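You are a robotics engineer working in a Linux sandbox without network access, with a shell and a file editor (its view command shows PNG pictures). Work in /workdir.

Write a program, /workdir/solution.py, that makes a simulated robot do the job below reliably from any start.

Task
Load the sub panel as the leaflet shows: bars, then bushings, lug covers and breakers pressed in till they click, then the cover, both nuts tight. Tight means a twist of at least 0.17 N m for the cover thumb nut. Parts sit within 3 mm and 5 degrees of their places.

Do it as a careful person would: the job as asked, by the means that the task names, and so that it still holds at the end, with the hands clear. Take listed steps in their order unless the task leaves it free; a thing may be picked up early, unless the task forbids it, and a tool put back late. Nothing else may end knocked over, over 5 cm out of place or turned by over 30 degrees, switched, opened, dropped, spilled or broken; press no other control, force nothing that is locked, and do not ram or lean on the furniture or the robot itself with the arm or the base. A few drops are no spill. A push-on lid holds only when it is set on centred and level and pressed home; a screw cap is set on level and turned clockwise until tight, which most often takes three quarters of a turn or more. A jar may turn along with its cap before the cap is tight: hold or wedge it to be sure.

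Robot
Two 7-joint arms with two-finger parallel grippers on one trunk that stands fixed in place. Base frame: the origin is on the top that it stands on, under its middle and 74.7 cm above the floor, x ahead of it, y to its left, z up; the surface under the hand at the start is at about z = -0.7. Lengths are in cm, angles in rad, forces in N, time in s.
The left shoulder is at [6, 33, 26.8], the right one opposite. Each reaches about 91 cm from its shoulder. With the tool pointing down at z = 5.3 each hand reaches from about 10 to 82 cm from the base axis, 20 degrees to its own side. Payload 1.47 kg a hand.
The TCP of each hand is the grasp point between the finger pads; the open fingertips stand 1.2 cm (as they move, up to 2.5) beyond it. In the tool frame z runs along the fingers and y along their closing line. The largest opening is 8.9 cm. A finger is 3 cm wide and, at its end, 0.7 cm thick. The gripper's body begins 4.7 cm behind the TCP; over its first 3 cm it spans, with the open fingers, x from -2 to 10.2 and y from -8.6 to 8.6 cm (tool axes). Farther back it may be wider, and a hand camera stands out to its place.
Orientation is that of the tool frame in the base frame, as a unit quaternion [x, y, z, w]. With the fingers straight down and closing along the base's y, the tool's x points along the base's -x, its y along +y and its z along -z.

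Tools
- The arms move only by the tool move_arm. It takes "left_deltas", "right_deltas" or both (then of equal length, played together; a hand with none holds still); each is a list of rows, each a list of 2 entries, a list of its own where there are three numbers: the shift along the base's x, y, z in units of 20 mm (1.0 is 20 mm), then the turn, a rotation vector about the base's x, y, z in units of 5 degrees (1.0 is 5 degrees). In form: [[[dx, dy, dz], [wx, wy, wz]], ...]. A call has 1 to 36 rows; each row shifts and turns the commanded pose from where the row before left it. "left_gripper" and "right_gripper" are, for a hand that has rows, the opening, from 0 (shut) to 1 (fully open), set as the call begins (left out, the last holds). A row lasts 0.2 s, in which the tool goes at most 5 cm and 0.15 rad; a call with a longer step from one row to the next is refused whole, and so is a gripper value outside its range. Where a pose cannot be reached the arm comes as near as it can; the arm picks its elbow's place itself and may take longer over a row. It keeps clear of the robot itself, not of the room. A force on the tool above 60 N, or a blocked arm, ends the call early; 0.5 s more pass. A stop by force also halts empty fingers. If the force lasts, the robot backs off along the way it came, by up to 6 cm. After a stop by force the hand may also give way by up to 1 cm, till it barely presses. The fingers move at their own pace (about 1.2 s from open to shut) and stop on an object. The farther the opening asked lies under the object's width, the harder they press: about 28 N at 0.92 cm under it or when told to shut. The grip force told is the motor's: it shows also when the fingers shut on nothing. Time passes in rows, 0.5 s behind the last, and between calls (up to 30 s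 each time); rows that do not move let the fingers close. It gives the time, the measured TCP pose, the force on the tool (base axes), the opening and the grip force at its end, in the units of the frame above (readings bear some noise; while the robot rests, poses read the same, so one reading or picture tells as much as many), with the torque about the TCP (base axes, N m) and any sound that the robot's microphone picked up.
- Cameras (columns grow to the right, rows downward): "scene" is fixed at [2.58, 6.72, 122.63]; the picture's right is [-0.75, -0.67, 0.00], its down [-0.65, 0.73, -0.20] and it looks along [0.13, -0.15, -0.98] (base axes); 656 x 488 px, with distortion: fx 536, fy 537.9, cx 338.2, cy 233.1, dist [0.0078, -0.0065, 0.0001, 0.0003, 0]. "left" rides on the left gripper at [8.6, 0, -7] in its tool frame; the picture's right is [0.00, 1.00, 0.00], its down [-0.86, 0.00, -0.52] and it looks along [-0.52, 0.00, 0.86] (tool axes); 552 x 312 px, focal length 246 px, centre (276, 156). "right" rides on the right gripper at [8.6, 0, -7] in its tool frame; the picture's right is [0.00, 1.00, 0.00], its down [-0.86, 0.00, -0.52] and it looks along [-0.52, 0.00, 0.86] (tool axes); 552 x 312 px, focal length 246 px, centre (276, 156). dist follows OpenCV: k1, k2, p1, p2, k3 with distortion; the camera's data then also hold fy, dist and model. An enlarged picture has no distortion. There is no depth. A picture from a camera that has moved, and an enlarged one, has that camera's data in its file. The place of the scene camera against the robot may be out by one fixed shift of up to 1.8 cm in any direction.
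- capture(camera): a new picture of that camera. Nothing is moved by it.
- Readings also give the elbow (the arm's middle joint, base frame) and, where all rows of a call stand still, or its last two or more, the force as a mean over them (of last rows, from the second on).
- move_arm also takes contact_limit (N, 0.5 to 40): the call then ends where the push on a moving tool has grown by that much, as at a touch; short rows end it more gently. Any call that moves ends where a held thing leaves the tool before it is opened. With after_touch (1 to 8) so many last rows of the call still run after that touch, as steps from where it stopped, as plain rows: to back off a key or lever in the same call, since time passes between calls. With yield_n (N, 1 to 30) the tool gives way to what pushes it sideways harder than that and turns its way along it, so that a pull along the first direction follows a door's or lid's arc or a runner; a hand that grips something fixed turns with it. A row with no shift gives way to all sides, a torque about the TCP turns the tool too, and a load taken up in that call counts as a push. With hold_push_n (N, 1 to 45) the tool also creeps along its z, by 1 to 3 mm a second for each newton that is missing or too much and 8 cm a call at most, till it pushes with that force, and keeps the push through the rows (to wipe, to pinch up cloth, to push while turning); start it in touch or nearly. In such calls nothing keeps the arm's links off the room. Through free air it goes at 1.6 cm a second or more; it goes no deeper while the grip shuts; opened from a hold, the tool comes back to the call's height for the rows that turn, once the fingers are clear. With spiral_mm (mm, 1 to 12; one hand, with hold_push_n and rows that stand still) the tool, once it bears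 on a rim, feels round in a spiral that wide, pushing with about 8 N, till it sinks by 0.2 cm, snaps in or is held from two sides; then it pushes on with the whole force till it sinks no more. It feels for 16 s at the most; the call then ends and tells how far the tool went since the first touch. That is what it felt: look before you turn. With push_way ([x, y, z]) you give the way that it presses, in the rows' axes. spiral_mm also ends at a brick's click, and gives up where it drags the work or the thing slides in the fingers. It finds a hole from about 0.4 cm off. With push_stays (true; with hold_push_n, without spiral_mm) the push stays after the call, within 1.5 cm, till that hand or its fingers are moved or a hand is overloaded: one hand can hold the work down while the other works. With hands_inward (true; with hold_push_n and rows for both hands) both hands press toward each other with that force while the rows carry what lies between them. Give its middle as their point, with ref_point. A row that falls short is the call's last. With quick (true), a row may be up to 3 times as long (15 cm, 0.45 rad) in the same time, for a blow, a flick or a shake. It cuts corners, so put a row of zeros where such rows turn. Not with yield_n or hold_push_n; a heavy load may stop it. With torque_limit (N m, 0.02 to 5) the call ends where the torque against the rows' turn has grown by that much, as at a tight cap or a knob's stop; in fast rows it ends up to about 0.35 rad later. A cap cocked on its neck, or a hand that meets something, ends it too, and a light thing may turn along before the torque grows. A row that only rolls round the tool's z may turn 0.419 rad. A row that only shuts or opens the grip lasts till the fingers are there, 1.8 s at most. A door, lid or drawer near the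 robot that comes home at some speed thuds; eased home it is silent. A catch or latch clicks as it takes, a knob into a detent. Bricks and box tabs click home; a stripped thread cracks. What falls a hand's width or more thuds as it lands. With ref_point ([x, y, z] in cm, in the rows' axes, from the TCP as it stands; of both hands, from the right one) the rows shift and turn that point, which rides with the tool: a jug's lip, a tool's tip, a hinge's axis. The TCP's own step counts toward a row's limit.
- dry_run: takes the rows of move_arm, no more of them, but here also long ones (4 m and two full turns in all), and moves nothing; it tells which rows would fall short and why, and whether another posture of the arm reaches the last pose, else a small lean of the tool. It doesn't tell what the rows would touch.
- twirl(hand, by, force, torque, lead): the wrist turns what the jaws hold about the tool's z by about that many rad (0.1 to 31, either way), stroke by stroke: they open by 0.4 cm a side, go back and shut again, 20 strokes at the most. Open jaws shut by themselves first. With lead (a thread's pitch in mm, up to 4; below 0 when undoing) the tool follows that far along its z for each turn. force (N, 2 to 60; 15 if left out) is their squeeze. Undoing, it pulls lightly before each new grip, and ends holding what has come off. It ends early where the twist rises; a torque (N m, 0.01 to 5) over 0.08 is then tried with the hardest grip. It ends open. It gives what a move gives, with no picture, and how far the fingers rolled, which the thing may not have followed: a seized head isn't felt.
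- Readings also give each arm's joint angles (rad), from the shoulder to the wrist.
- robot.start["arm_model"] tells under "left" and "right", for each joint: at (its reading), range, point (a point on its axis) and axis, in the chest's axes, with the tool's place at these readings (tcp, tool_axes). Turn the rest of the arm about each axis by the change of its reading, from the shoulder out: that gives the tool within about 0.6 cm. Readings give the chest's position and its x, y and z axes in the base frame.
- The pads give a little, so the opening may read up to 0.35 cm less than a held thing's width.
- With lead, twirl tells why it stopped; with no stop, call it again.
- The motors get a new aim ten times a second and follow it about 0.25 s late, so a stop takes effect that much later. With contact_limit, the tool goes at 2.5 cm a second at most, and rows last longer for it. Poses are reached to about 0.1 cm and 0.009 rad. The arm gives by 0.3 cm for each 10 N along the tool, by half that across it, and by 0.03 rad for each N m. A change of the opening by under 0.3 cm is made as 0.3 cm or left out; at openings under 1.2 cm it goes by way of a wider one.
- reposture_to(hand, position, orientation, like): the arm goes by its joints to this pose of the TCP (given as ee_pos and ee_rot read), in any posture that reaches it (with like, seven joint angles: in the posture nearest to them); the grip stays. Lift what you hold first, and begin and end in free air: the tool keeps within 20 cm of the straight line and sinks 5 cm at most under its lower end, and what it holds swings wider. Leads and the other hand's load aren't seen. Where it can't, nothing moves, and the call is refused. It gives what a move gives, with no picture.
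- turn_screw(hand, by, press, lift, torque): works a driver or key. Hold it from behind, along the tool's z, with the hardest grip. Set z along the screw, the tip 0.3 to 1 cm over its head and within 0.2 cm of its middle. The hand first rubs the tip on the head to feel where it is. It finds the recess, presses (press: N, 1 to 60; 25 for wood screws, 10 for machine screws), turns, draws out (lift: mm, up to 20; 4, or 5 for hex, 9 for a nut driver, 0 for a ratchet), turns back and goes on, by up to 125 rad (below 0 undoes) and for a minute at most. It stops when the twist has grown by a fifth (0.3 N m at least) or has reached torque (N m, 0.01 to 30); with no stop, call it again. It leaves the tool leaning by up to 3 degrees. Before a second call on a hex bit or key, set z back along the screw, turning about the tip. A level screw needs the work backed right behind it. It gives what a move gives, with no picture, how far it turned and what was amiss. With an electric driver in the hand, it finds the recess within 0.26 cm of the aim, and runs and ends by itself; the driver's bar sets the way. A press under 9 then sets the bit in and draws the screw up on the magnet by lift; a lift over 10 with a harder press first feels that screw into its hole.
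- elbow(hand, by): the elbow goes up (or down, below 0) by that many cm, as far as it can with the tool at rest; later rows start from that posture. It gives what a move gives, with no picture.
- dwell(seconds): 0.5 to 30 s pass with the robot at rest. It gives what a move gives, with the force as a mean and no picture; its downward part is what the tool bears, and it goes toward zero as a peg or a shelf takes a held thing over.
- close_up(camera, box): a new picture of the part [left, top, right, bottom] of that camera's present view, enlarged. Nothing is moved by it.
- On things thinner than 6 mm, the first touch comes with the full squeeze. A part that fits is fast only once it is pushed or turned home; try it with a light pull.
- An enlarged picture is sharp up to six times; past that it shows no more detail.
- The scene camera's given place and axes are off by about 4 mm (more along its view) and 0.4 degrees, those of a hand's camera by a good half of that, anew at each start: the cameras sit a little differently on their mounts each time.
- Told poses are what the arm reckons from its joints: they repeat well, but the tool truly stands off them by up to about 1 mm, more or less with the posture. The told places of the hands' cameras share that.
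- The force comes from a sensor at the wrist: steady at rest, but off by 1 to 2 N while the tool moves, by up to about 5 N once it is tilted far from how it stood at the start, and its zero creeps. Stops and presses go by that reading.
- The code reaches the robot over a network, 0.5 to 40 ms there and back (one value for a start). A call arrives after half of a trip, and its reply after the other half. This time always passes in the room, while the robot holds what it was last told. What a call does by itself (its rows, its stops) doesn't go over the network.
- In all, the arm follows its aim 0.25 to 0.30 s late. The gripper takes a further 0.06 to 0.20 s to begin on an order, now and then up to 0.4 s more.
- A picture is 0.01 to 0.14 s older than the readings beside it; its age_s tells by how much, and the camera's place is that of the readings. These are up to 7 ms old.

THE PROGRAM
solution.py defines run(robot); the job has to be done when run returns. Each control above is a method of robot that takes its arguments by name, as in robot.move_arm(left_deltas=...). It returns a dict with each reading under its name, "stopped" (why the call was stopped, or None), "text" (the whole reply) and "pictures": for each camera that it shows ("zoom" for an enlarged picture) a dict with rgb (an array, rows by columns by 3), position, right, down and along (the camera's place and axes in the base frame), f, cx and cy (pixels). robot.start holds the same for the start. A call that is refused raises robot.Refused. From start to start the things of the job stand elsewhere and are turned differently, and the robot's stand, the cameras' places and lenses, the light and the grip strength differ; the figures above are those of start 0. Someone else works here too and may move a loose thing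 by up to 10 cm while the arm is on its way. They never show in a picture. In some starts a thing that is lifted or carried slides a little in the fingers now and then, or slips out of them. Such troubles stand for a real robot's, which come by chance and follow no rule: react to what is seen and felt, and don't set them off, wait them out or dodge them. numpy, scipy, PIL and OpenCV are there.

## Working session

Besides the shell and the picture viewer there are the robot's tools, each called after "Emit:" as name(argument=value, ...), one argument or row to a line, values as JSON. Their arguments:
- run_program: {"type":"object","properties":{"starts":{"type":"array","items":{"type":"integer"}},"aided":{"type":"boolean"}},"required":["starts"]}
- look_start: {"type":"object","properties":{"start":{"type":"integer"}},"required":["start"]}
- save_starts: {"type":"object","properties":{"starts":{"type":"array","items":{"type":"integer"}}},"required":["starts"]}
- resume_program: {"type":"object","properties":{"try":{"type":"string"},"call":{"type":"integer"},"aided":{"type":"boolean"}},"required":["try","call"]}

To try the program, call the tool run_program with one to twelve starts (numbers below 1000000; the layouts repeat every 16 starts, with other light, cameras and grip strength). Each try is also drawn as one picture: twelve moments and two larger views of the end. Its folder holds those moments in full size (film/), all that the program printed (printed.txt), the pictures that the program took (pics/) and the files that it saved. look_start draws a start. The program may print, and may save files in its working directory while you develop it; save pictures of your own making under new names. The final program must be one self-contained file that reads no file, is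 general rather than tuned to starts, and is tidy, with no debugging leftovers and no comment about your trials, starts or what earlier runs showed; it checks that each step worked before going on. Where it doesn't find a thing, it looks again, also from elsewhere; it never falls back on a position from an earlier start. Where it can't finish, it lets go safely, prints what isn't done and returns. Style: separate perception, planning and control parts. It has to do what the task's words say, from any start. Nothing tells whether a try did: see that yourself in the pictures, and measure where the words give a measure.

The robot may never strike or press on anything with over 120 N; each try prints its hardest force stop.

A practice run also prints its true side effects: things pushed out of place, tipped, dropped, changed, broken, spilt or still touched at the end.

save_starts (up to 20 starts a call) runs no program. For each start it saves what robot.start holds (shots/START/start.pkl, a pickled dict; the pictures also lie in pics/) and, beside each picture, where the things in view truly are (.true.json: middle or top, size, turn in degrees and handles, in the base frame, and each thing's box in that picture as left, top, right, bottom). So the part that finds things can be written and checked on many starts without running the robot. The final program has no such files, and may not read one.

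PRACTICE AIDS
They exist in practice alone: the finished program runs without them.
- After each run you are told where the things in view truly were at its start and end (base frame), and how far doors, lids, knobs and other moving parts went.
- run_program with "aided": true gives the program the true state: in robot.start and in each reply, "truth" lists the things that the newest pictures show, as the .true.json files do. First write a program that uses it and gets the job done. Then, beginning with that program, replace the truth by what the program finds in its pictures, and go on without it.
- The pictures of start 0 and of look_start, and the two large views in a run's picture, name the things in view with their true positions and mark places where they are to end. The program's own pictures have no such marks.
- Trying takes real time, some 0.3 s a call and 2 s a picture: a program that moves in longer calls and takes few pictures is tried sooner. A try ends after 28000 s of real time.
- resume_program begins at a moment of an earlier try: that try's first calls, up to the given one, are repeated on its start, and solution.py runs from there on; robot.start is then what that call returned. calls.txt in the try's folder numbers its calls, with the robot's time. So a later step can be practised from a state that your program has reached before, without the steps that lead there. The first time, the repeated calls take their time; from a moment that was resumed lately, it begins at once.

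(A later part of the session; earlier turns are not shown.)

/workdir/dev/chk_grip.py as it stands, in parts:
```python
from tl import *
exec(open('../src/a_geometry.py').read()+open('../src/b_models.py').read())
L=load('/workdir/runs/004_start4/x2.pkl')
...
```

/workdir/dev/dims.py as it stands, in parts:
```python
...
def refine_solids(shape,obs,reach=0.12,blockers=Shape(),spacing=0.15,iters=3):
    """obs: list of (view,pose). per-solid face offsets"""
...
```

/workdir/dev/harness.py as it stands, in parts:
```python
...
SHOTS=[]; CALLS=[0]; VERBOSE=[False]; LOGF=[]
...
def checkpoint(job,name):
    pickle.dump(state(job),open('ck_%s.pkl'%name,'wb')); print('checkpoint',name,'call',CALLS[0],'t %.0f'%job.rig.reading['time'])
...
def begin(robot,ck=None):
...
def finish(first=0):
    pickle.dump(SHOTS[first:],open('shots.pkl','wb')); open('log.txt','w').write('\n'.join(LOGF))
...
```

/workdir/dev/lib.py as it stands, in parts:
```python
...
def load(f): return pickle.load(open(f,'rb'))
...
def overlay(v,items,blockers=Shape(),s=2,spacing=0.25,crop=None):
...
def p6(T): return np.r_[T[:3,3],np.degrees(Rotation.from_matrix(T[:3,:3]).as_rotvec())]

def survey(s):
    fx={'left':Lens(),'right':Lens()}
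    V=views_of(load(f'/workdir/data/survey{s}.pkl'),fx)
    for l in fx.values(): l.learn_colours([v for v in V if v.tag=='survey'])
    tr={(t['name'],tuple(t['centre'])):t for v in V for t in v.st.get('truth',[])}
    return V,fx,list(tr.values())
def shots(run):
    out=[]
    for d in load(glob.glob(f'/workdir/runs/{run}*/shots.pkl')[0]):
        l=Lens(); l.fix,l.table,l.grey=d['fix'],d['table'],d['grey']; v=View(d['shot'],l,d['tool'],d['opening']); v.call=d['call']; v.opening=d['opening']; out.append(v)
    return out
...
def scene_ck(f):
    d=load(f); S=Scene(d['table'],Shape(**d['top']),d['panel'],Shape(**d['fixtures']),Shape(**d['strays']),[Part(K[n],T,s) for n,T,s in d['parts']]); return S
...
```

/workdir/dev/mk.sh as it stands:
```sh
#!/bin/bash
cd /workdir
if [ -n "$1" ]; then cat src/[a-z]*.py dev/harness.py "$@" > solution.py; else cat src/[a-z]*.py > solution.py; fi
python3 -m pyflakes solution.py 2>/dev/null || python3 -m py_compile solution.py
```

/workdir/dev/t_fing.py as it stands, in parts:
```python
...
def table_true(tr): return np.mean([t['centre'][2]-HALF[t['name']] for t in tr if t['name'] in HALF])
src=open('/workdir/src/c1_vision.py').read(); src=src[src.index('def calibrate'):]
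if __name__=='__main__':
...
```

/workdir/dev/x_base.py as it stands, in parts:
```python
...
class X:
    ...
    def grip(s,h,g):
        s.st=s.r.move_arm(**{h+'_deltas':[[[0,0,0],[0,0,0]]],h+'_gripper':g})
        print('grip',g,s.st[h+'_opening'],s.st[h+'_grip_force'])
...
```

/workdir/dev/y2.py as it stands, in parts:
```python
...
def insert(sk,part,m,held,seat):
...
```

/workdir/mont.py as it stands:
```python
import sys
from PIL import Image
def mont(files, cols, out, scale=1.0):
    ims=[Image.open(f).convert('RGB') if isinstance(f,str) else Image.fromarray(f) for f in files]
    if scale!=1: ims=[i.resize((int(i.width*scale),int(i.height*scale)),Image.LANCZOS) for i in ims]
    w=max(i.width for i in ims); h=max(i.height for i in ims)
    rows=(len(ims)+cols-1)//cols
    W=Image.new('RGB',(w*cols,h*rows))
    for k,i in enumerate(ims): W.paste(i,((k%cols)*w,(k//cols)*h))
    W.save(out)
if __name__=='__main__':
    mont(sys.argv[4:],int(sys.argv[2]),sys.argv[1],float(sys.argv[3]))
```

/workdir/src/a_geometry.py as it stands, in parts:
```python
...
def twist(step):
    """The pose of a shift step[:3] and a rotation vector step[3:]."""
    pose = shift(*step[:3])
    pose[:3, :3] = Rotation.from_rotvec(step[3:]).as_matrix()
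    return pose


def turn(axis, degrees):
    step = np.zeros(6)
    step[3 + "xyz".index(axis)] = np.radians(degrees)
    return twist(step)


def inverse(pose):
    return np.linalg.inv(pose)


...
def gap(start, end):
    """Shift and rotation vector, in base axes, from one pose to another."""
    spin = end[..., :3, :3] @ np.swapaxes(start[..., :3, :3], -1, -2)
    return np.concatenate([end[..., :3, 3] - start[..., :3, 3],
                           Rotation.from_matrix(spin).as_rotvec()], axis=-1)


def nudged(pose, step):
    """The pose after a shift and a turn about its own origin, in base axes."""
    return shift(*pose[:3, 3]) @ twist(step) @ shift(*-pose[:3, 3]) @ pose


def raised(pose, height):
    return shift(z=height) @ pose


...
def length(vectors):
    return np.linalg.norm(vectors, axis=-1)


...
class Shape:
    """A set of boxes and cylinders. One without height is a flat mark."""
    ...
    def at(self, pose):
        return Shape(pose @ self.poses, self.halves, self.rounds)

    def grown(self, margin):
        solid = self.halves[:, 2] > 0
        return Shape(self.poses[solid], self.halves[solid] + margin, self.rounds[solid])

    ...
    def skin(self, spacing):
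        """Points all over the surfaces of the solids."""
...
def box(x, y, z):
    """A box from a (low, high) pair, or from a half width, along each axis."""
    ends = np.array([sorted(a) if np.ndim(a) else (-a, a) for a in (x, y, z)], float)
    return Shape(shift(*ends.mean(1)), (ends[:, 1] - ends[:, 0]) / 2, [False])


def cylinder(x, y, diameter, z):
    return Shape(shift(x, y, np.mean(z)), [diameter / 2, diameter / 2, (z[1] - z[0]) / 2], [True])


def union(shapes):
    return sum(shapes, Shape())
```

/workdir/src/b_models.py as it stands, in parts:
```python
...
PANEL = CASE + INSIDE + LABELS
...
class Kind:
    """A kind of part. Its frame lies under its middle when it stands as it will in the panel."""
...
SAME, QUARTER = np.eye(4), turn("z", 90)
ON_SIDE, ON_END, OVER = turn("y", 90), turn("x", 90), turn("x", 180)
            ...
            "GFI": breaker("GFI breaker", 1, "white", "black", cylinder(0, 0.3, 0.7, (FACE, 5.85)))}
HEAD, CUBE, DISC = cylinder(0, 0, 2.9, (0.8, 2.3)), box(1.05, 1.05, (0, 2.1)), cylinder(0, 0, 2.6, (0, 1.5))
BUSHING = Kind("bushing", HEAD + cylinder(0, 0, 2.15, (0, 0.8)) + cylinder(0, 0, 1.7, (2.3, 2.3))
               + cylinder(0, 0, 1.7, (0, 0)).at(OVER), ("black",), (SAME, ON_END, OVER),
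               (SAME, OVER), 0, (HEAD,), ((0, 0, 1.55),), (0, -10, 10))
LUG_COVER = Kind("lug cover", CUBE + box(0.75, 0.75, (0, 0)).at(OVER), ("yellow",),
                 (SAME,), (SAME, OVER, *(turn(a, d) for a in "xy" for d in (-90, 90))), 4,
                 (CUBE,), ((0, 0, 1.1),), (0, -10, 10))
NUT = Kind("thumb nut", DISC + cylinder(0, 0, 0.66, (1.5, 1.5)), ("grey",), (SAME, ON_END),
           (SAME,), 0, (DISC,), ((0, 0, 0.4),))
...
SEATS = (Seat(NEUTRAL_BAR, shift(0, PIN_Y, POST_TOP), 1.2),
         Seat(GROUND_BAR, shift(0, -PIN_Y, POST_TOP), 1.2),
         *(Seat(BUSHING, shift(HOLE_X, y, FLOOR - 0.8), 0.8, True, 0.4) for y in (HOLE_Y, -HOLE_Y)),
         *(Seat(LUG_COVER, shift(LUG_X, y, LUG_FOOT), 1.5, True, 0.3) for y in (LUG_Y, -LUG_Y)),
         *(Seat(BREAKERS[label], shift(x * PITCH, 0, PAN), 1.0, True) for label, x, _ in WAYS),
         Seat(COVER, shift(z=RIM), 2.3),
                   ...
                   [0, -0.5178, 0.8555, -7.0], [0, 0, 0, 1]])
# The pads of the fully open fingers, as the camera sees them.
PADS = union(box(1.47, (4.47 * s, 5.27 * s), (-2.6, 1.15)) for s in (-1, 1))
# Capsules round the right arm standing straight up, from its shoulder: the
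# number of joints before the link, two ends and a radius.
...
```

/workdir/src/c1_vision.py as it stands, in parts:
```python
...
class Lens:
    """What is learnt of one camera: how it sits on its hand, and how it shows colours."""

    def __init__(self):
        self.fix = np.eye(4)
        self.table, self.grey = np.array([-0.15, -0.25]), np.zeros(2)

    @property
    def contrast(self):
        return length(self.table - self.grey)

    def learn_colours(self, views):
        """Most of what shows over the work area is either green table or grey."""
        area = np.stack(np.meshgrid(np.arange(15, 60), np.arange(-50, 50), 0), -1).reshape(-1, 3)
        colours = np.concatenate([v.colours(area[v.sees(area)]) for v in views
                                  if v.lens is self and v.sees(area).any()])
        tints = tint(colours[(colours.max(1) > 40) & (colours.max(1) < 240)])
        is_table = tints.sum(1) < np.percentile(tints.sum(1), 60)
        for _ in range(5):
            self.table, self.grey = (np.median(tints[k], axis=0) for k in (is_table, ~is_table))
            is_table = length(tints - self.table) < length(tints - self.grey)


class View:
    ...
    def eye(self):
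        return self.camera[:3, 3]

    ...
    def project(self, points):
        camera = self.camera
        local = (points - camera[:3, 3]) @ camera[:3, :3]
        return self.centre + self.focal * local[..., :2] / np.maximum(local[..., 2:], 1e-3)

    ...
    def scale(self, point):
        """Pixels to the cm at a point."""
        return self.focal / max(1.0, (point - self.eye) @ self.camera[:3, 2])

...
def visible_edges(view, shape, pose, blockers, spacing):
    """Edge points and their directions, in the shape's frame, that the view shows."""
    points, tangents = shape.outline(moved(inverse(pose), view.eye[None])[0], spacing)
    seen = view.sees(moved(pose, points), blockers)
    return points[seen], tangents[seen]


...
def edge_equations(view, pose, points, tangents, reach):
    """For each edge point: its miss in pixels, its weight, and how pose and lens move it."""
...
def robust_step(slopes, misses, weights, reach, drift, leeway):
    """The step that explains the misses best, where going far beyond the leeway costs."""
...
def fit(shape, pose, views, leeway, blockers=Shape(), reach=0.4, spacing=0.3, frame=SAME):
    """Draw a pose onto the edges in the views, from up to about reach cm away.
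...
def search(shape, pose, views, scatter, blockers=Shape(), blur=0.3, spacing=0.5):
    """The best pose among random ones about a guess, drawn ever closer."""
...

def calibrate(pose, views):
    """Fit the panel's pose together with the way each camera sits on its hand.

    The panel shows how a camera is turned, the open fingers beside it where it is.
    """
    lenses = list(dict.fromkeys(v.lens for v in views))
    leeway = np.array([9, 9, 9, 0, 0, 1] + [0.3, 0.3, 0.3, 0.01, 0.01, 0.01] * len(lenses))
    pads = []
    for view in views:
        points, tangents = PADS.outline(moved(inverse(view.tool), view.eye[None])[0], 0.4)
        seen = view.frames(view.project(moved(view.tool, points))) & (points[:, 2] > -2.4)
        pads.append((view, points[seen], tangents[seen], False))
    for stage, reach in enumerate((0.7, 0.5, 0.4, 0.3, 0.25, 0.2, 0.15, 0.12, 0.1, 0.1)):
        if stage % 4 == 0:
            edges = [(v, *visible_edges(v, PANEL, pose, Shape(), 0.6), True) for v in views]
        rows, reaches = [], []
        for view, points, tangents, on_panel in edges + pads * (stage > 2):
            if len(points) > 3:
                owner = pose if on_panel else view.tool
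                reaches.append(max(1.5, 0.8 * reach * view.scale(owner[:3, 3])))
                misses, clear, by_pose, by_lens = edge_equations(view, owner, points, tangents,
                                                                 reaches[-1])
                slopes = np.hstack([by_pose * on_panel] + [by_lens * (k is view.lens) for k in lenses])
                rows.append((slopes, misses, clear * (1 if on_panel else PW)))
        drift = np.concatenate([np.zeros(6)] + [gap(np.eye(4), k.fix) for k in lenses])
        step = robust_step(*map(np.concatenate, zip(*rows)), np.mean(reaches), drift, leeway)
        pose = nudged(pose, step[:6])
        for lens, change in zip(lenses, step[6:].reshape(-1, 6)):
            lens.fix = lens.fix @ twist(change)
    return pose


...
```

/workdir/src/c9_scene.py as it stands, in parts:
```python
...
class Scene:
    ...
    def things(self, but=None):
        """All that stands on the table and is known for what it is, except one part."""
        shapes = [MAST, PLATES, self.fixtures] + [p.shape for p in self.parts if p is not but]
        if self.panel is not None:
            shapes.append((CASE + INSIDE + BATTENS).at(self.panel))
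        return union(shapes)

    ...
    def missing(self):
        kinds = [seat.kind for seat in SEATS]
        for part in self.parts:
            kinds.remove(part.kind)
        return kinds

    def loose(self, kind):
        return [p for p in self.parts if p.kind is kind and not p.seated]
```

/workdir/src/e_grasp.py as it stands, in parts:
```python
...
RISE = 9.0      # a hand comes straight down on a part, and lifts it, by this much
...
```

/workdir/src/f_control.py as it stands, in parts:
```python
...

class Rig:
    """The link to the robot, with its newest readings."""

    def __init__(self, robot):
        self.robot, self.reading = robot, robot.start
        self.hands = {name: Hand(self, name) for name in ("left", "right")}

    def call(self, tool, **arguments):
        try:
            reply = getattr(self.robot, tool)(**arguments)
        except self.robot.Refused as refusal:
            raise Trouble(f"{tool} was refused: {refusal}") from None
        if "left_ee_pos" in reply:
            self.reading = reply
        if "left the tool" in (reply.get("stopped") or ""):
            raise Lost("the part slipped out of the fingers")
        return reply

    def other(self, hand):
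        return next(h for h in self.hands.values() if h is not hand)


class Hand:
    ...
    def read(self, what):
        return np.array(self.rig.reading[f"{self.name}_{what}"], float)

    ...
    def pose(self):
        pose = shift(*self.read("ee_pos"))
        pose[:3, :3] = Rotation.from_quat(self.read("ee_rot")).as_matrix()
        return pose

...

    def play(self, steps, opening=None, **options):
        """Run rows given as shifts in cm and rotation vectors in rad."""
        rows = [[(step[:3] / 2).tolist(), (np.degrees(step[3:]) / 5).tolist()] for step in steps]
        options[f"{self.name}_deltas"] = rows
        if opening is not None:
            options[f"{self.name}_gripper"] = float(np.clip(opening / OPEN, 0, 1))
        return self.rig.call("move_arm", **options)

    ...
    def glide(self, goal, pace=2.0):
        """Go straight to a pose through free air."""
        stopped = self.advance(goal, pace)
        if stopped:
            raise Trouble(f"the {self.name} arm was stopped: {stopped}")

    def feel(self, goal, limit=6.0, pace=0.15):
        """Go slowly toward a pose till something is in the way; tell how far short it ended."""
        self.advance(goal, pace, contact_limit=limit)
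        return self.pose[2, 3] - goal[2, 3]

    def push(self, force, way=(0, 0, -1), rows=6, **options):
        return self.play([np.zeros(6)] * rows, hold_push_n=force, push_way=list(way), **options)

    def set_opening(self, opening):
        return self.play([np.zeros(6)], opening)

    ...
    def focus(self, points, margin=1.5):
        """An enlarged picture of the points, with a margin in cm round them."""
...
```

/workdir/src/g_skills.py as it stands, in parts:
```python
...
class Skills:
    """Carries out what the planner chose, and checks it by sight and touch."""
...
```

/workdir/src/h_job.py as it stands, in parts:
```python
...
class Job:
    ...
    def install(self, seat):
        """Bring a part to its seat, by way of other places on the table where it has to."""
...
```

View /workdir/pics/a.png

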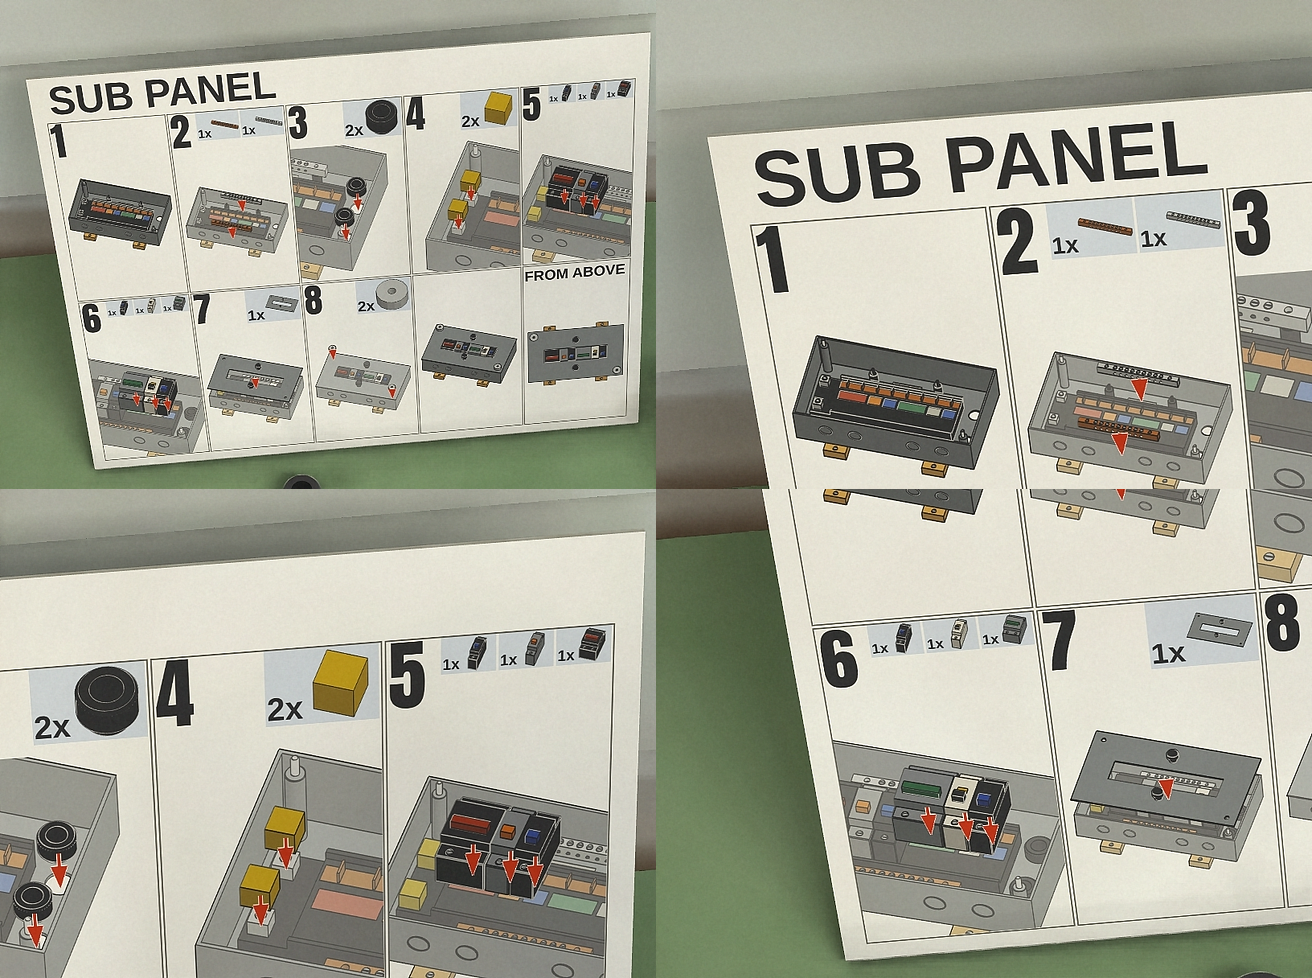

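```bash
cd /workdir; python3 - <<'E'
import pickle,sys
sys.path.insert(0,'dev')
from lib import *
V=shots('016');W=shots('020')
ims=[V[i].rgb for i in (6,7,8,15,16,17)]+[W[i].rgb for i in (0,1,2,3,4,5)]
cv2.imwrite('pics/a.png',np.vstack([np.hstack(ims[k:k+3]) for k in range(0,12,3)])[...,::-1])
c=load('/tmp/cal16.pkl'); print(type(c),c)
E
```

```text
<class 'tuple'> (array([[-0.003,  1.   ,  0.   , 28.472],
       [-1.   , -0.003, -0.   , -2.829],
       [-0.   , -0.   ,  1.   , -0.564],
       [ 0.   ,  0.   ,  0.   ,  1.   ]]), {'left': array([[ 1.   ,  0.002, -0.005, -0.291],
       [-0.002,  1.   , -0.001, -0.003],
       [ 0.005,  0.001,  1.   , -0.341],
       [ 0.   ,  0.   ,  0.   ,  1.   ]]), 'right': array([[ 1.   ,  0.003, -0.001, -0.249],
       [-0.003,  1.   ,  0.012, -0.31 ],
       [ 0.001, -0.012,  1.   , -0.086],
       [ 0.   ,  0.   ,  0.   ,  1.   ]])})
```

View /workdir/pics/a.png

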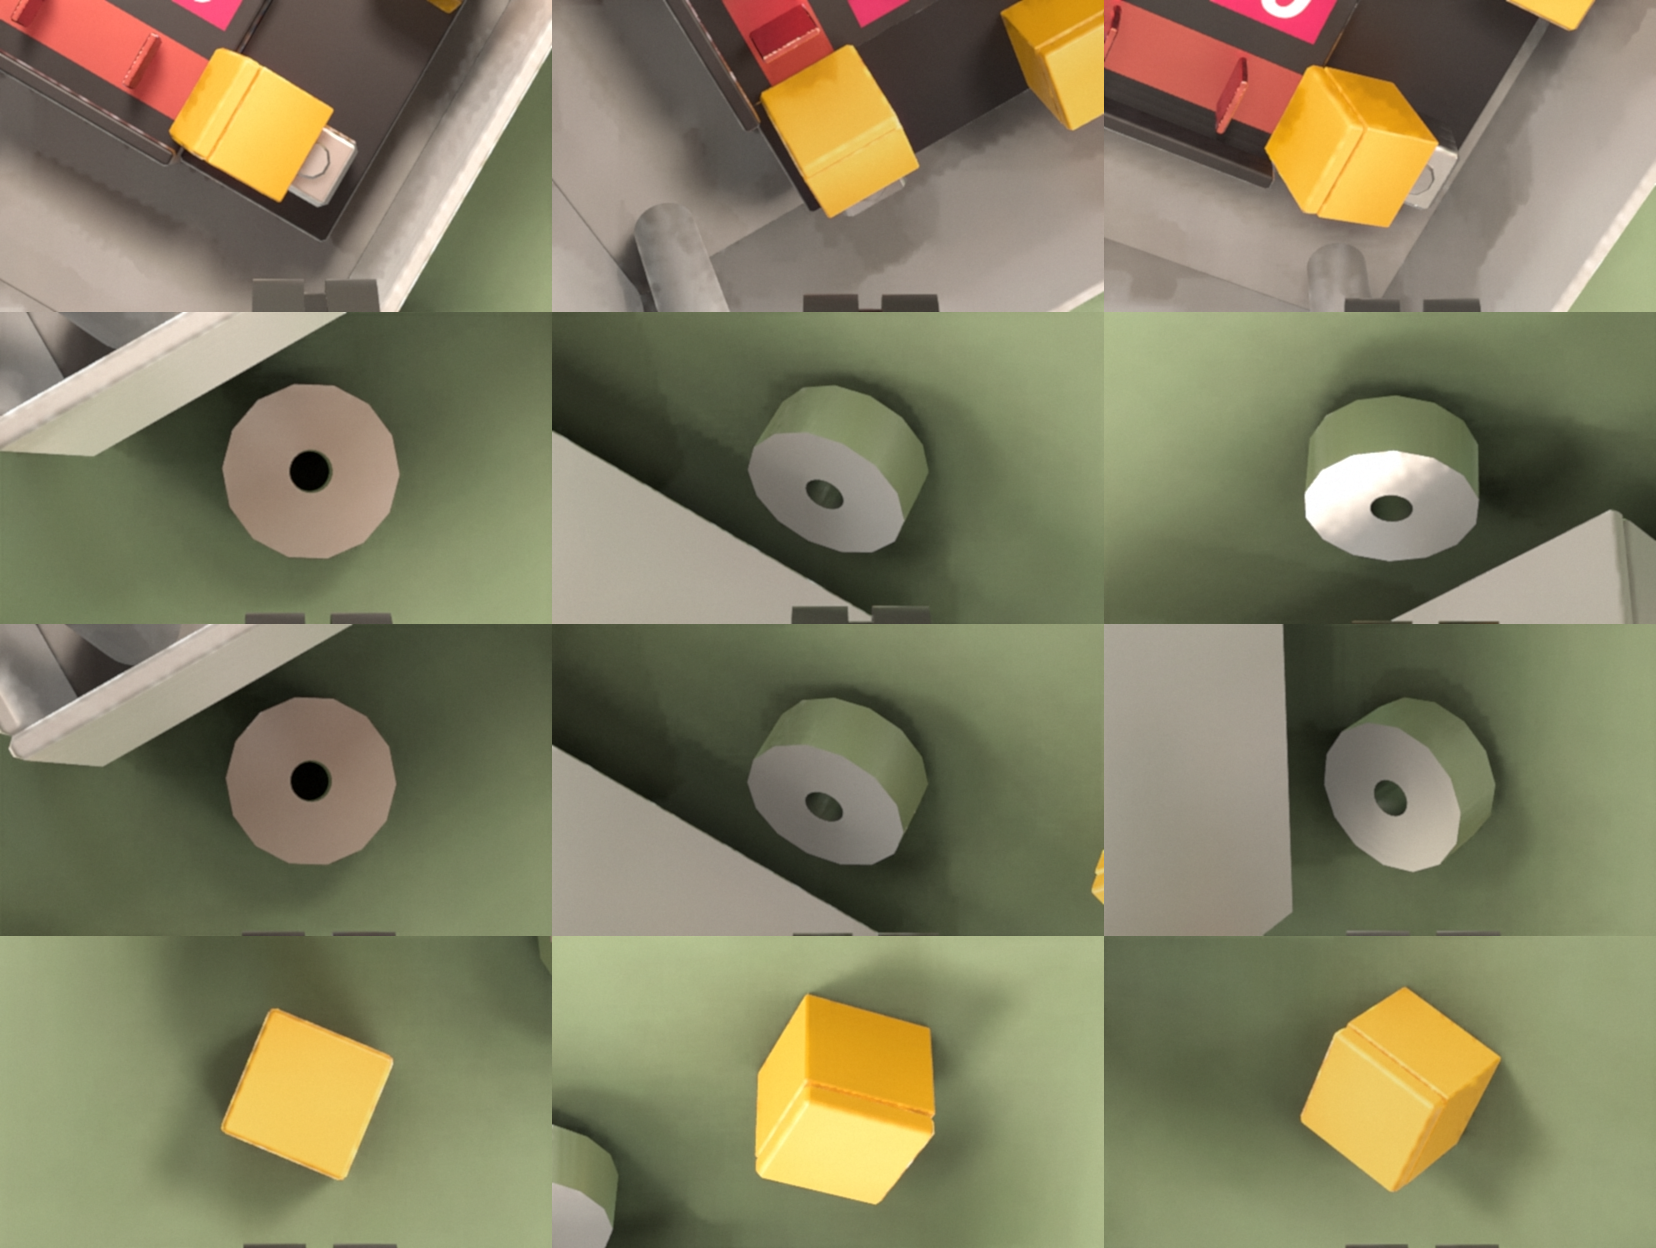

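```bash
cd /workdir; cat > dev/t_mod.py <<'E'
from dims import *
P,fx=load('/tmp/cal16.pkl')
V=shots('016');W=shots('020')
for v in V[6:]+W: v.lens.fix=fx['left']
S=scene_ck('data/ck16_survey.pkl')
def near(kind,v):
    return min(S.loose(kind),key=lambda p:length(v.project(p.middle)-(276,156))).pose.copy()
ims=[]
for kind,views,shape in (
 (LUG_COVER,W[3:6],box(1.05,1.05,(0,1.78))+box(1.05,1.05,(1.85,2.0))+box(0.95,0.95,(2.0,2.1))),
 (BUSHING,V[12:15],cylinder(0,0,2.9,(0.8,2.12))+cylinder(0,0,2.15,(0,0.8))+cylinder(0,0,2.55,(2.12,2.3))+cylinder(0,0,1.45,(2.3,2.3))),
 (NUT,W[0:3]+V[15:18],NUT.shape)):
    T=near(kind,views[0]); T[2,3]=P[2,3]
    T,s=fit(shape,T,views,(1,1,0.0,0,0,.1),reach=0.3,spacing=0.15); print(kind.name,p6(T),s)
    T2,s=fit(shape,T,views,(1,1,1,0,0,.1),reach=0.15,spacing=0.15); print('   free z',p6(T2),s)
    sh=refine_solids(shape,[(v,T) for v in views],reach=0.06,spacing=0.1)
    ims+=[overlay(v,[(shape,T)],s=1,spacing=0.15) for v in views[:3]]
cv2.imwrite('/workdir/pics/a.png',np.vstack([np.hstack([cv2.resize(i[30:280,170:450],None,fx=1.8,fy=1.8) for i in ims[k:k+3]]) for k in range(0,9,3)])[...,::-1])
E
python3 dev/t_mod.py
```

```text
lug cover [39.647 16.954 -0.564 -0.    -0.    68.121] 0.35811832547187805
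   free z [39.596 16.996 -0.448 -0.     0.    67.635] 0.4281708896160126
0 box x -1.06 1.01 y -1.02 1.04 z -0.09 1.75 [ 43  95  51 134  29  78]
1 box x -1.05 1.07 y -1.02 1.03 z 1.85 2.00 [24 72 42 62 51 66]
2 box x -0.98 0.97 y -0.97 1.00 z 2.10 2.10 [ 11  90  26  88 170 170]
bushing [15.493 16.526 -0.564  0.     0.    -3.728] 0.29837068915367126
   free z [15.497 16.522 -0.564  0.     0.    -2.612] 0.3013749122619629
0 cyl -0.01 -0.01 d 2.88 z 0.75 2.16 [204 210 218   0  30 104]
1 cyl 0.02 0.03 d 2.14 z 0.02 0.80 [30 30 32  0 31  0]
2 cyl -0.00 -0.01 d 2.60 z 2.17 2.27 [136 143 150   0  23  77]
3 cyl 0.00 -0.04 d 1.42 z 2.26 2.26 [72 73 76  0  0 30]
thumb nut [ 34.487  14.165  -0.564   0.     -0.    -12.486] 0.3047344386577606
   free z [ 34.491  14.241  -0.451  -0.     -0.    -11.884] 0.4098741412162781
0 cyl -0.01 0.04 d 2.65 z 0.13 1.58 [470 480 506   0  78 232]
1 cyl 0.00 0.00 d 0.66 z 1.50 1.50 [0 0 0 0 0 0]
```

View /workdir/pics/a.png

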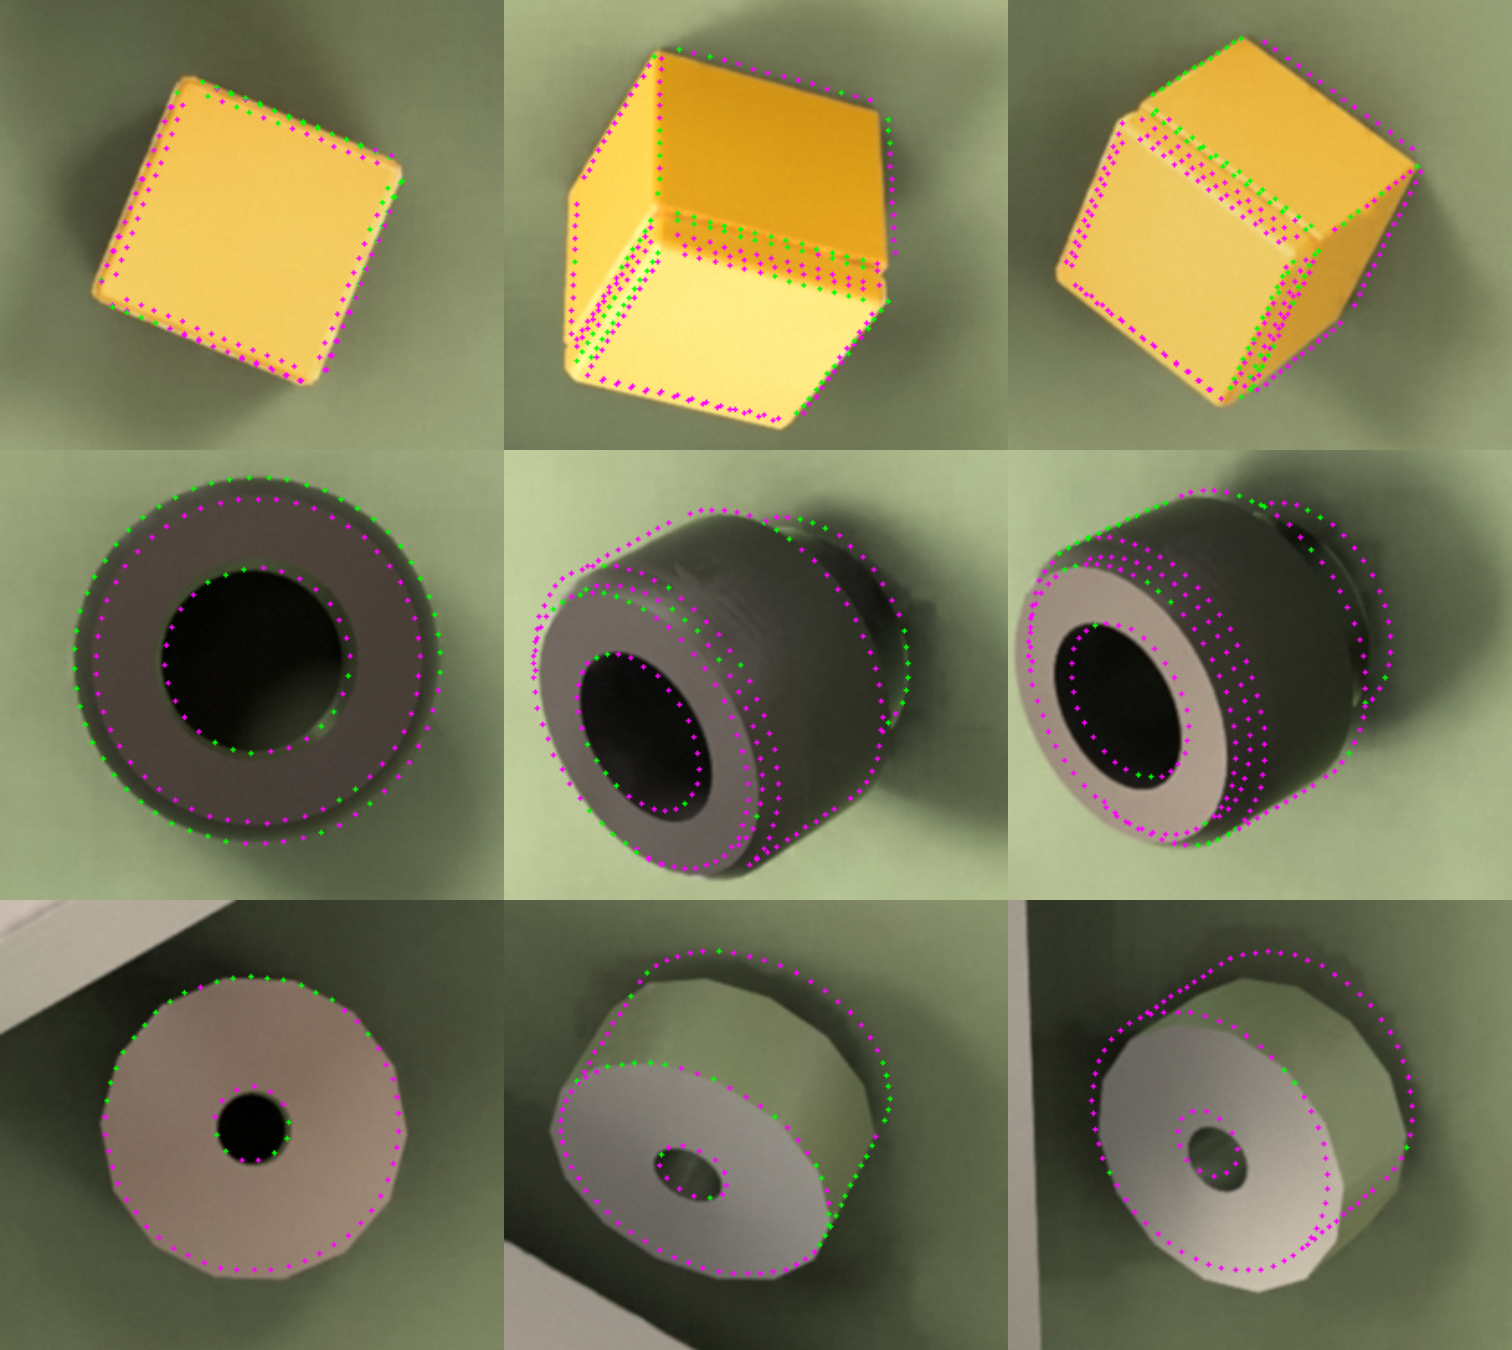

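```bash
cd /workdir; cat > dev/t_mod.py <<'E'
from dims import *
P,fx=load('/tmp/cal16.pkl')
V=shots('016');W=shots('020')
for v in V[6:]+W: v.lens.fix=fx['left']
S=scene_ck('data/ck16_survey.pkl')
def near(kind,v):
    return min(S.loose(kind),key=lambda p:length(v.project(p.middle)-(276,156))).pose.copy()
ims=[]
for kind,views,shape in (
 (LUG_COVER,W[3:6],box(1.05,1.05,(0,1.78))+box(1.03,1.03,(1.84,2.08))),
 (BUSHING,V[12:15],cylinder(0,0,2.9,(0.8,2.15))+cylinder(0,0,2.15,(0,0.8))+cylinder(0,0,2.6,(2.3,2.3))+cylinder(0,0,1.5,(2.3,2.3))),
 (NUT,W[0:3]+V[15:18],cylinder(0,0,2.66,(0,1.5))+cylinder(0,0,0.62,(1.5,1.5)))):
    T=near(kind,views[0]); T[2,3]=P[2,3]
    T,s=fit(shape,T,views,(1,1,0.0,0,0,.1),reach=0.3,spacing=0.15); obs=[]
    for v in views:
        T2=search(shape,T,[v],(0.2,0.2,0.1,0,0,0),blur=0.08,spacing=0.15)
        T2,s=fit(shape,T2,[v],(1,1,0.05,0,0,.1),reach=0.08,spacing=0.15); print('   ',p6(T2)-p6(T),round(s,2)); obs.append((v,T2))
    sh=refine_solids(shape,obs,reach=0.05,spacing=0.1)
    ims+=[overlay(v,[(shape,T)],s=1,spacing=0.15) for v,T in obs[:3]]
cv2.imwrite('/workdir/pics/a.png',np.vstack([np.hstack([cv2.resize(i[30:280,170:450],None,fx=1.5,fy=1.5) for i in ims[k:k+3]]) for k in range(0,9,3)])[...,::-1])
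E
python3 dev/t_mod.py
```

```text
    [ 0.035  0.018  0.014 -0.    -0.    -0.132] 0.53
    [-0.042 -0.168 -0.108  0.     0.    -0.251] 0.81
    [ 0.105 -0.091 -0.072 -0.    -0.     0.026] 0.75
0 box x -1.04 1.06 y -1.05 1.05 z 0.03 1.79 [ 56 166  37 172  83  73]
1 box x -1.03 1.00 y -1.04 1.03 z 1.81 2.07 [ 62  72  42  90  44 160]
    [ 0.    -0.001 -0.071  0.     0.     0.   ] 0.72
    [ 0.074  0.009 -0.047 -0.     0.     3.549] 0.55
    [-0.053 -0.05   0.086 -0.     0.    -1.661] 0.59
0 cyl -0.00 -0.00 d 2.88 z 0.79 2.19 [274 282 294   0  66 113]
1 cyl -0.02 -0.03 d 2.15 z -0.06 0.80 [34 35 36  0 35  0]
2 cyl -0.00 -0.00 d 2.61 z 2.30 2.30 [195 202 211   0   0 163]
3 cyl 0.00 0.01 d 1.57 z 2.31 2.31 [129 131 139   0   0  93]
    [ 0.01  -0.006  0.12  -0.     0.    -0.   ] 0.95
    [-0.042  0.033  0.117 -0.     0.    -0.002] 0.77
    [ 0.047  0.138  0.113 -0.     0.     0.002] 0.79
    [ 0.01   0.001  0.066  0.     0.    -0.   ] 0.91
    [-0.031  0.064  0.136 -0.     0.     0.009] 0.77
    [ 0.009  0.088  0.145 -0.     0.    -0.067] 0.77
0 cyl -0.00 0.00 d 2.66 z 0.05 1.50 [646 625 687   0  79 326]
1 cyl 0.00 0.01 d 0.64 z 1.50 1.50 [106 107 118   0   0  76]
```

View /workdir/pics/a.png

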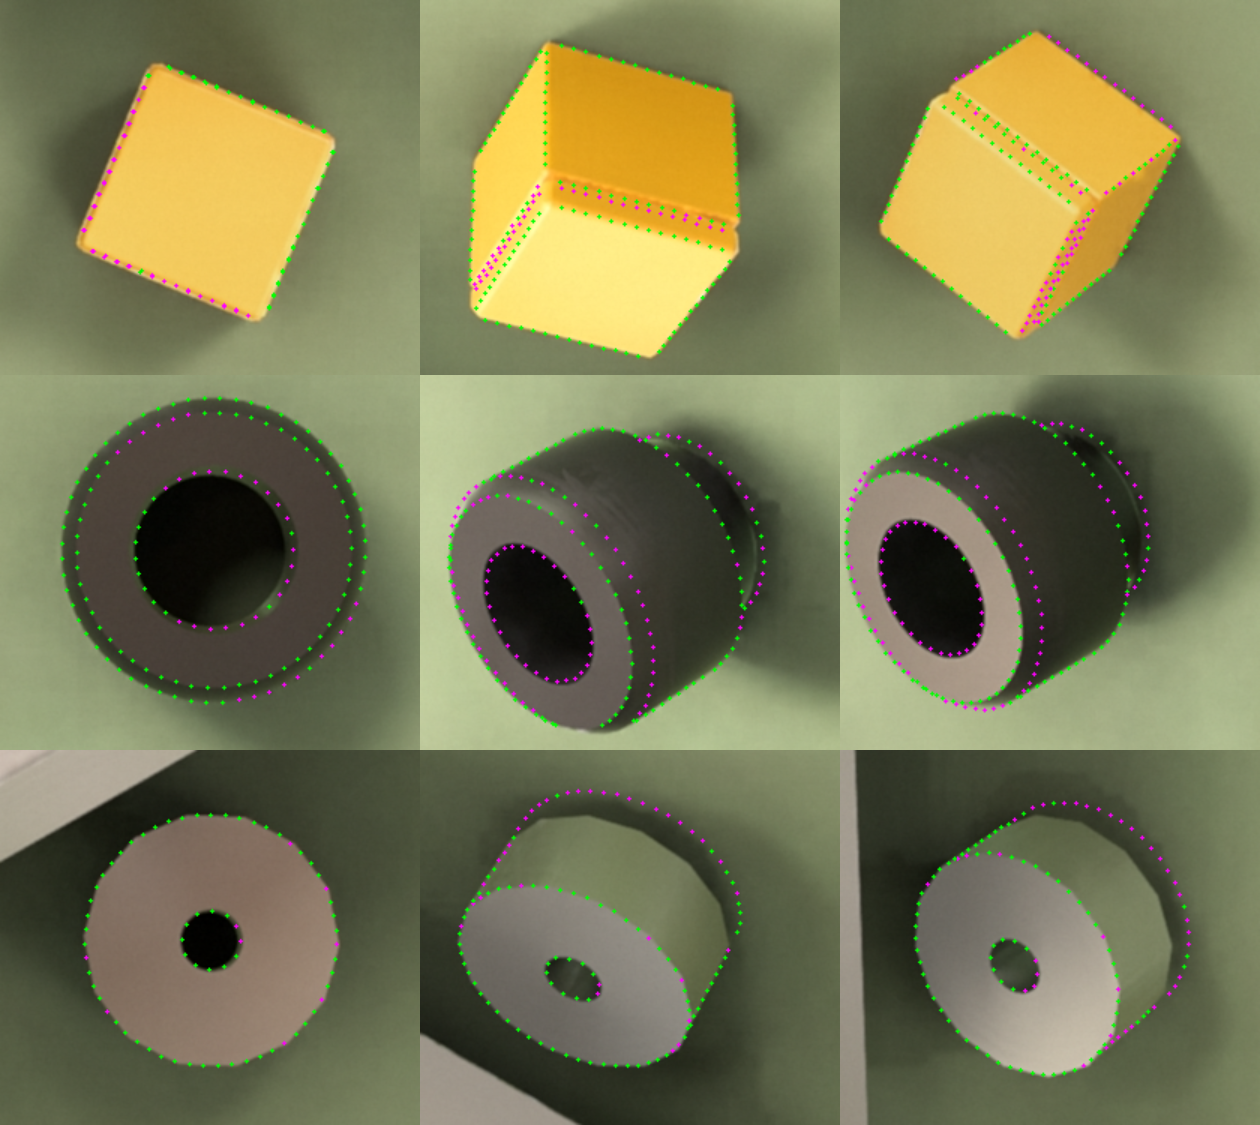

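```bash
cd /workdir; cat dev/t_cal2.py; python3 - <<'E'
import re
p='src/b_models.py'; s=open(p).read()
a=s.index('HEAD, CUBE, DISC'); b=s.index('KNOBS = ')
s=s[:a]+'''HEAD, DISC = cylinder(0, 0, 2.9, (0.8, 2.2)), cylinder(0, 0, 2.66, (0.3, 1.5))
BUSHING = Kind("bushing", union(
    [HEAD, cylinder(0, 0, 2.1, (0, 0.8)), cylinder(0, 0, 2.6, (2.3, 2.3)),
     cylinder(0, 0, 1.6, (2.3, 2.3)), cylinder(0, 0, 1.6, (0, 0)).at(OVER)]),
    ("black",), (SAME, ON_END, OVER), (SAME, OVER), 0, (HEAD,), ((0, 0, 1.55),), (0, -10, 10))
CUBE = box(1.04, 1.04, (0, 2.08))
LUG_COVER = Kind("lug cover", CUBE + box(1.05, 1.05, (1.8, 1.8)) + box(0.75, 0.75, (0, 0)).at(OVER),
                 ("yellow",), (SAME,), (SAME, OVER, *(turn(a, d) for a in "xy" for d in (-90, 90))),
                 4, (CUBE,), ((0, 0, 1.1),), (0, -10, 10))
NUT = Kind("thumb nut", DISC + cylinder(0, 0, 1.3, (0, 0.3)) + cylinder(0, 0, 0.64, (1.5, 1.5)),
           ("grey",), (SAME, ON_END), (SAME,), 0, (DISC,), ((0, 0, 0.45),))
'''+s[b:]
open(p,'w').write(s)
E
```

```text
from t_fing import *
KN={'cover thumb nut':NUT,'yellow lug cover':LUG_COVER}
for pw in map(float,sys.argv[1:]):
  lib.PW=pw; E=[]; F=[]; out={}
  for s in range(16,32):
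    if s==27: continue
    V,fx,tr=survey(s); P=nudged(cal[s][0],np.array([0.1,0.1,0.2,0,0,0.003]))
    P=calibrate(P,V); out[s]=(P,{h:l.fix for h,l in fx.items()})
    sc=load(f'/workdir/data/scene{s}.pkl'); d=[]
    for n,T in sc['parts']:
        if 'breaker' in n or n=='lug cover':
            k=K[n]; T=T.copy(); T2,sup=fit(k.shape,T,showing(V,T[:3,3],8),(1,1,1,0,0,0.1),reach=0.3); c=(T2@k.middle)[:3,3]
            t=min(tr,key=lambda t:length(t['centre']-c)); d.append(c-t['centre'])
    E.append(np.r_[P[2,3]-table_true(tr),np.median(d,0)]); F+=[p6(l.fix) for l in fx.values()]
  E=np.array(E); print(pw,'mean',E.mean(0),'std',E.std(0),'fix mean',np.mean(F,0),'std',np.std(F,0),flush=True)
  pickle.dump(out,open(f'/tmp/cal_{pw}.pkl','wb'))
```

```bash
cd /workdir; (time python3 dev/t_cal2.py 0 > /tmp/c0.txt 2>&1 &) ; time python3 dev/t_cal2.py 15; sleep 20; cat /tmp/c0.txt
```

```text
15.0 mean [-0.028 -0.018  0.014 -0.047] std [0.064 0.026 0.045 0.061] fix mean [-0.073  0.002 -0.108 -0.01  -0.003  0.05 ] std [0.179 0.132 0.271 0.129 0.176 0.137]
0.0 mean [-0.058 -0.017  0.017 -0.066] std [0.049 0.029 0.044 0.057] fix mean [-0.092  0.006 -0.055 -0.     0.015  0.051] std [0.168 0.158 0.254 0.198 0.152 0.15 ]
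real	1m16.799s
user	1m11.987s
sys	0m0.622s

real	1m16.988s
user	1m12.036s
sys	0m0.533s
```

```bash
cd /workdir; python3 - <<'E'
p='src/c1_vision.py'; s=open(p).read()
a=s.index('def calibrate')
s=s[:a]+'''def calibrate(pose, views):
    """Fit the panel's pose together with the way each camera sits on its hand."""
    lenses = list(dict.fromkeys(v.lens for v in views))
    leeway = np.array([9, 9, 9, 0, 0, 1] + [0.3, 0.3, 0.3, 0.01, 0.01, 0.01] * len(lenses))
    for stage, reach in enumerate((0.7, 0.5, 0.4, 0.3, 0.25, 0.2, 0.15, 0.12, 0.1, 0.1)):
        if stage % 4 == 0:
            edges = [(v, *visible_edges(v, PANEL, pose, Shape(), 0.6)) for v in views]
        rows, reaches = [], []
        for view, points, tangents in edges:
            if len(points) > 3:
                reaches.append(max(1.5, 0.8 * reach * view.scale(pose[:3, 3])))
                misses, clear, by_pose, by_lens = edge_equations(view, pose, points, tangents,
                                                                 reaches[-1])
                slopes = np.hstack([by_pose] + [by_lens * (k is view.lens) for k in lenses])
                rows.append((slopes, misses, clear))
        drift = np.concatenate([np.zeros(6)] + [gap(np.eye(4), k.fix) for k in lenses])
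        step = robust_step(*map(np.concatenate, zip(*rows)), np.mean(reaches), drift, leeway)
        pose = nudged(pose, step[:6])
        for lens, change in zip(lenses, step[6:].reshape(-1, 6)):
            lens.fix = lens.fix @ twist(change)
    return pose


'''
open(p,'w').write(s)
p='src/b_models.py'; s=open(p).read()
a=s.index('# The pads of the fully'); b=s.index('# Capsules round')
s=s[:a]+s[b:]
s=s.replace('LUG_FOOT), 1.5, True, 0.3)','LUG_FOOT), 1.4, True, 0.3)').replace('PAN), 1.0, True)','PAN), 1.1, True)')
open(p,'w').write(s)
p='src/f_control.py'; s=open(p).read()
s=s.replace('''    def set_opening(self''','''    def bear(self, push, idle):
        """One step toward pushing straight down with a force; idle is the reading in free air."""
        step = np.zeros((3, 6))
        step[0, :3] = (self.force - idle - (0, 0, push)) * GIVE
        return self.play(step)

    def set_opening(self''').replace('''    def play(self''','''    @property
    def force(self):
        return self.read("wrist_force")

    def play(self''').replace('''class Rig:''','''GIVE = np.array([0.012, 0.012, 0.028])  # a little less than the arm yields, in cm to the newton


class Rig:''')
open(p,'w').write(s)
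E
cat > dev/z1.py <<'E'
def measure(sk,hand,part,held,goal):
    S=sk.scene; pose=hand.pose@held; bl=S.things(part).near(pose[:3,3],20)
    view=hand.focus(np.concatenate([part.kind.shape.at(T).skin(1.0) for T in (pose,goal)]),2.5)
    f,sup=fit(part.kind.shape,pose,[view],(0.5,0.5,0,0,0,0.02*(part.kind.folds in (1,2))),bl,0.3,0.2)
    g,sup2=fit(part.kind.shape,f,[view],(0.5,0.5,0.5,0,0.1,0.02*(part.kind.folds in (1,2))),bl,0.3,0.2,hand.pose)
    done=union(p.shape for p in S.parts if p.seated).at(inverse(S.panel))
    P,sp=fit(PANEL+done,S.panel,[view],(0.2,0.2,0,0,0,0),part.kind.shape.at(f).grown(0.15),0.25,0.25)
    h2=inverse(hand.pose)@f; h3=inverse(hand.pose)@g
    d=lambda h:np.r_[h[:3,3]-held[:3,3],np.degrees(gap(held,h)[4:])]
    print('  inhand',d(h2),round(sup,2),'free',d(h3),round(sup2,2),'panel',gap(S.panel,P)[:2]@hand.pose[:2,:2],round(sp,2),'shot',view.number)
    SHOTS[-1]['fits']=[(part.kind.name,f),('panel',P)]
    return h2,P
def heard(r): return [l for l in r['text'].split('\n') if 'heard' in l]
def insert(sk,part,m,held,seat):
        job=JOB[0]; S=sk.scene; hand=m.hand; print(part.kind.name,hand.name,p6(inverse(S.panel)@m.leave.pose@m.grip.tool))
        goal=raised(m.leave.pose,-seat.proud)
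        hand.glide(raised(goal,seat.lead+3)@inverse(held))
        hand.feel(raised(goal,seat.lead+0.6)@inverse(held),pace=0.3)
        held,P=measure(sk,hand,part,held,goal)
        goal=P@inverse(S.panel)@goal
        hand.feel(raised(goal,seat.lead+0.3)@inverse(held)); idle=hand.force; t0=hand.read('wrist_torque')
        def show(tag,r): print('   ',tag,'at',(hand.pose@held)[:3,3]-goal[:3,3],'F',hand.force-idle,'T',hand.read('wrist_torque')-t0,heard(r),r['stopped'] or '')
        short=hand.feel(raised(goal,-0.1)@inverse(held),4.0,0.06); show('feel',job.rig.reading)
        if short>seat.lead-0.4:
            r=hand.push(10,spiral_mm=3); show('spiral',r); print(r['text'][-400:])
        if seat.clicks:
            for F in (6,12,18,24,30,36,42,48):
                r=hand.bear(F,idle); show(F,r)
                if heard(r) or (hand.pose@held)[2,3]<goal[2,3]-0.3: break
            for F in (10,0,-4,0): show(F,hand.bear(F,idle))
        hand.set_opening(m.grip.width+0.4); hand.glide(raised(hand.pose,RISE))
        part.pose=goal; part.seated=True
        view=hand.focus(part.shape.skin(1.0),2.0); SHOTS[-1]['fits']=[(part.kind.name,goal),('panel',P)]
        print('  after',view.number,'goal',part.middle,[ (t['centre'],t['yaw'],t.get('tilt')) for t in job.rig.reading.get('truth',[]) if length(np.array(t['centre'])-part.middle)<2])
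Skills.insert=insert
JOB=[None]
E
cat > dev/r.py <<'E'
def run(robot):
    job=JOB[0]=begin(robot)
    try:
        job.survey(); checkpoint(job,'survey'); print([k.name for k in job.scene.missing()])
        for k,seat in enumerate(SEATS[:3]):
            job.install(seat); checkpoint(job,k)
    finally: finish(60)
E
dev/mk.sh dev/z1.py dev/r.py
```

```text
(no output)
```

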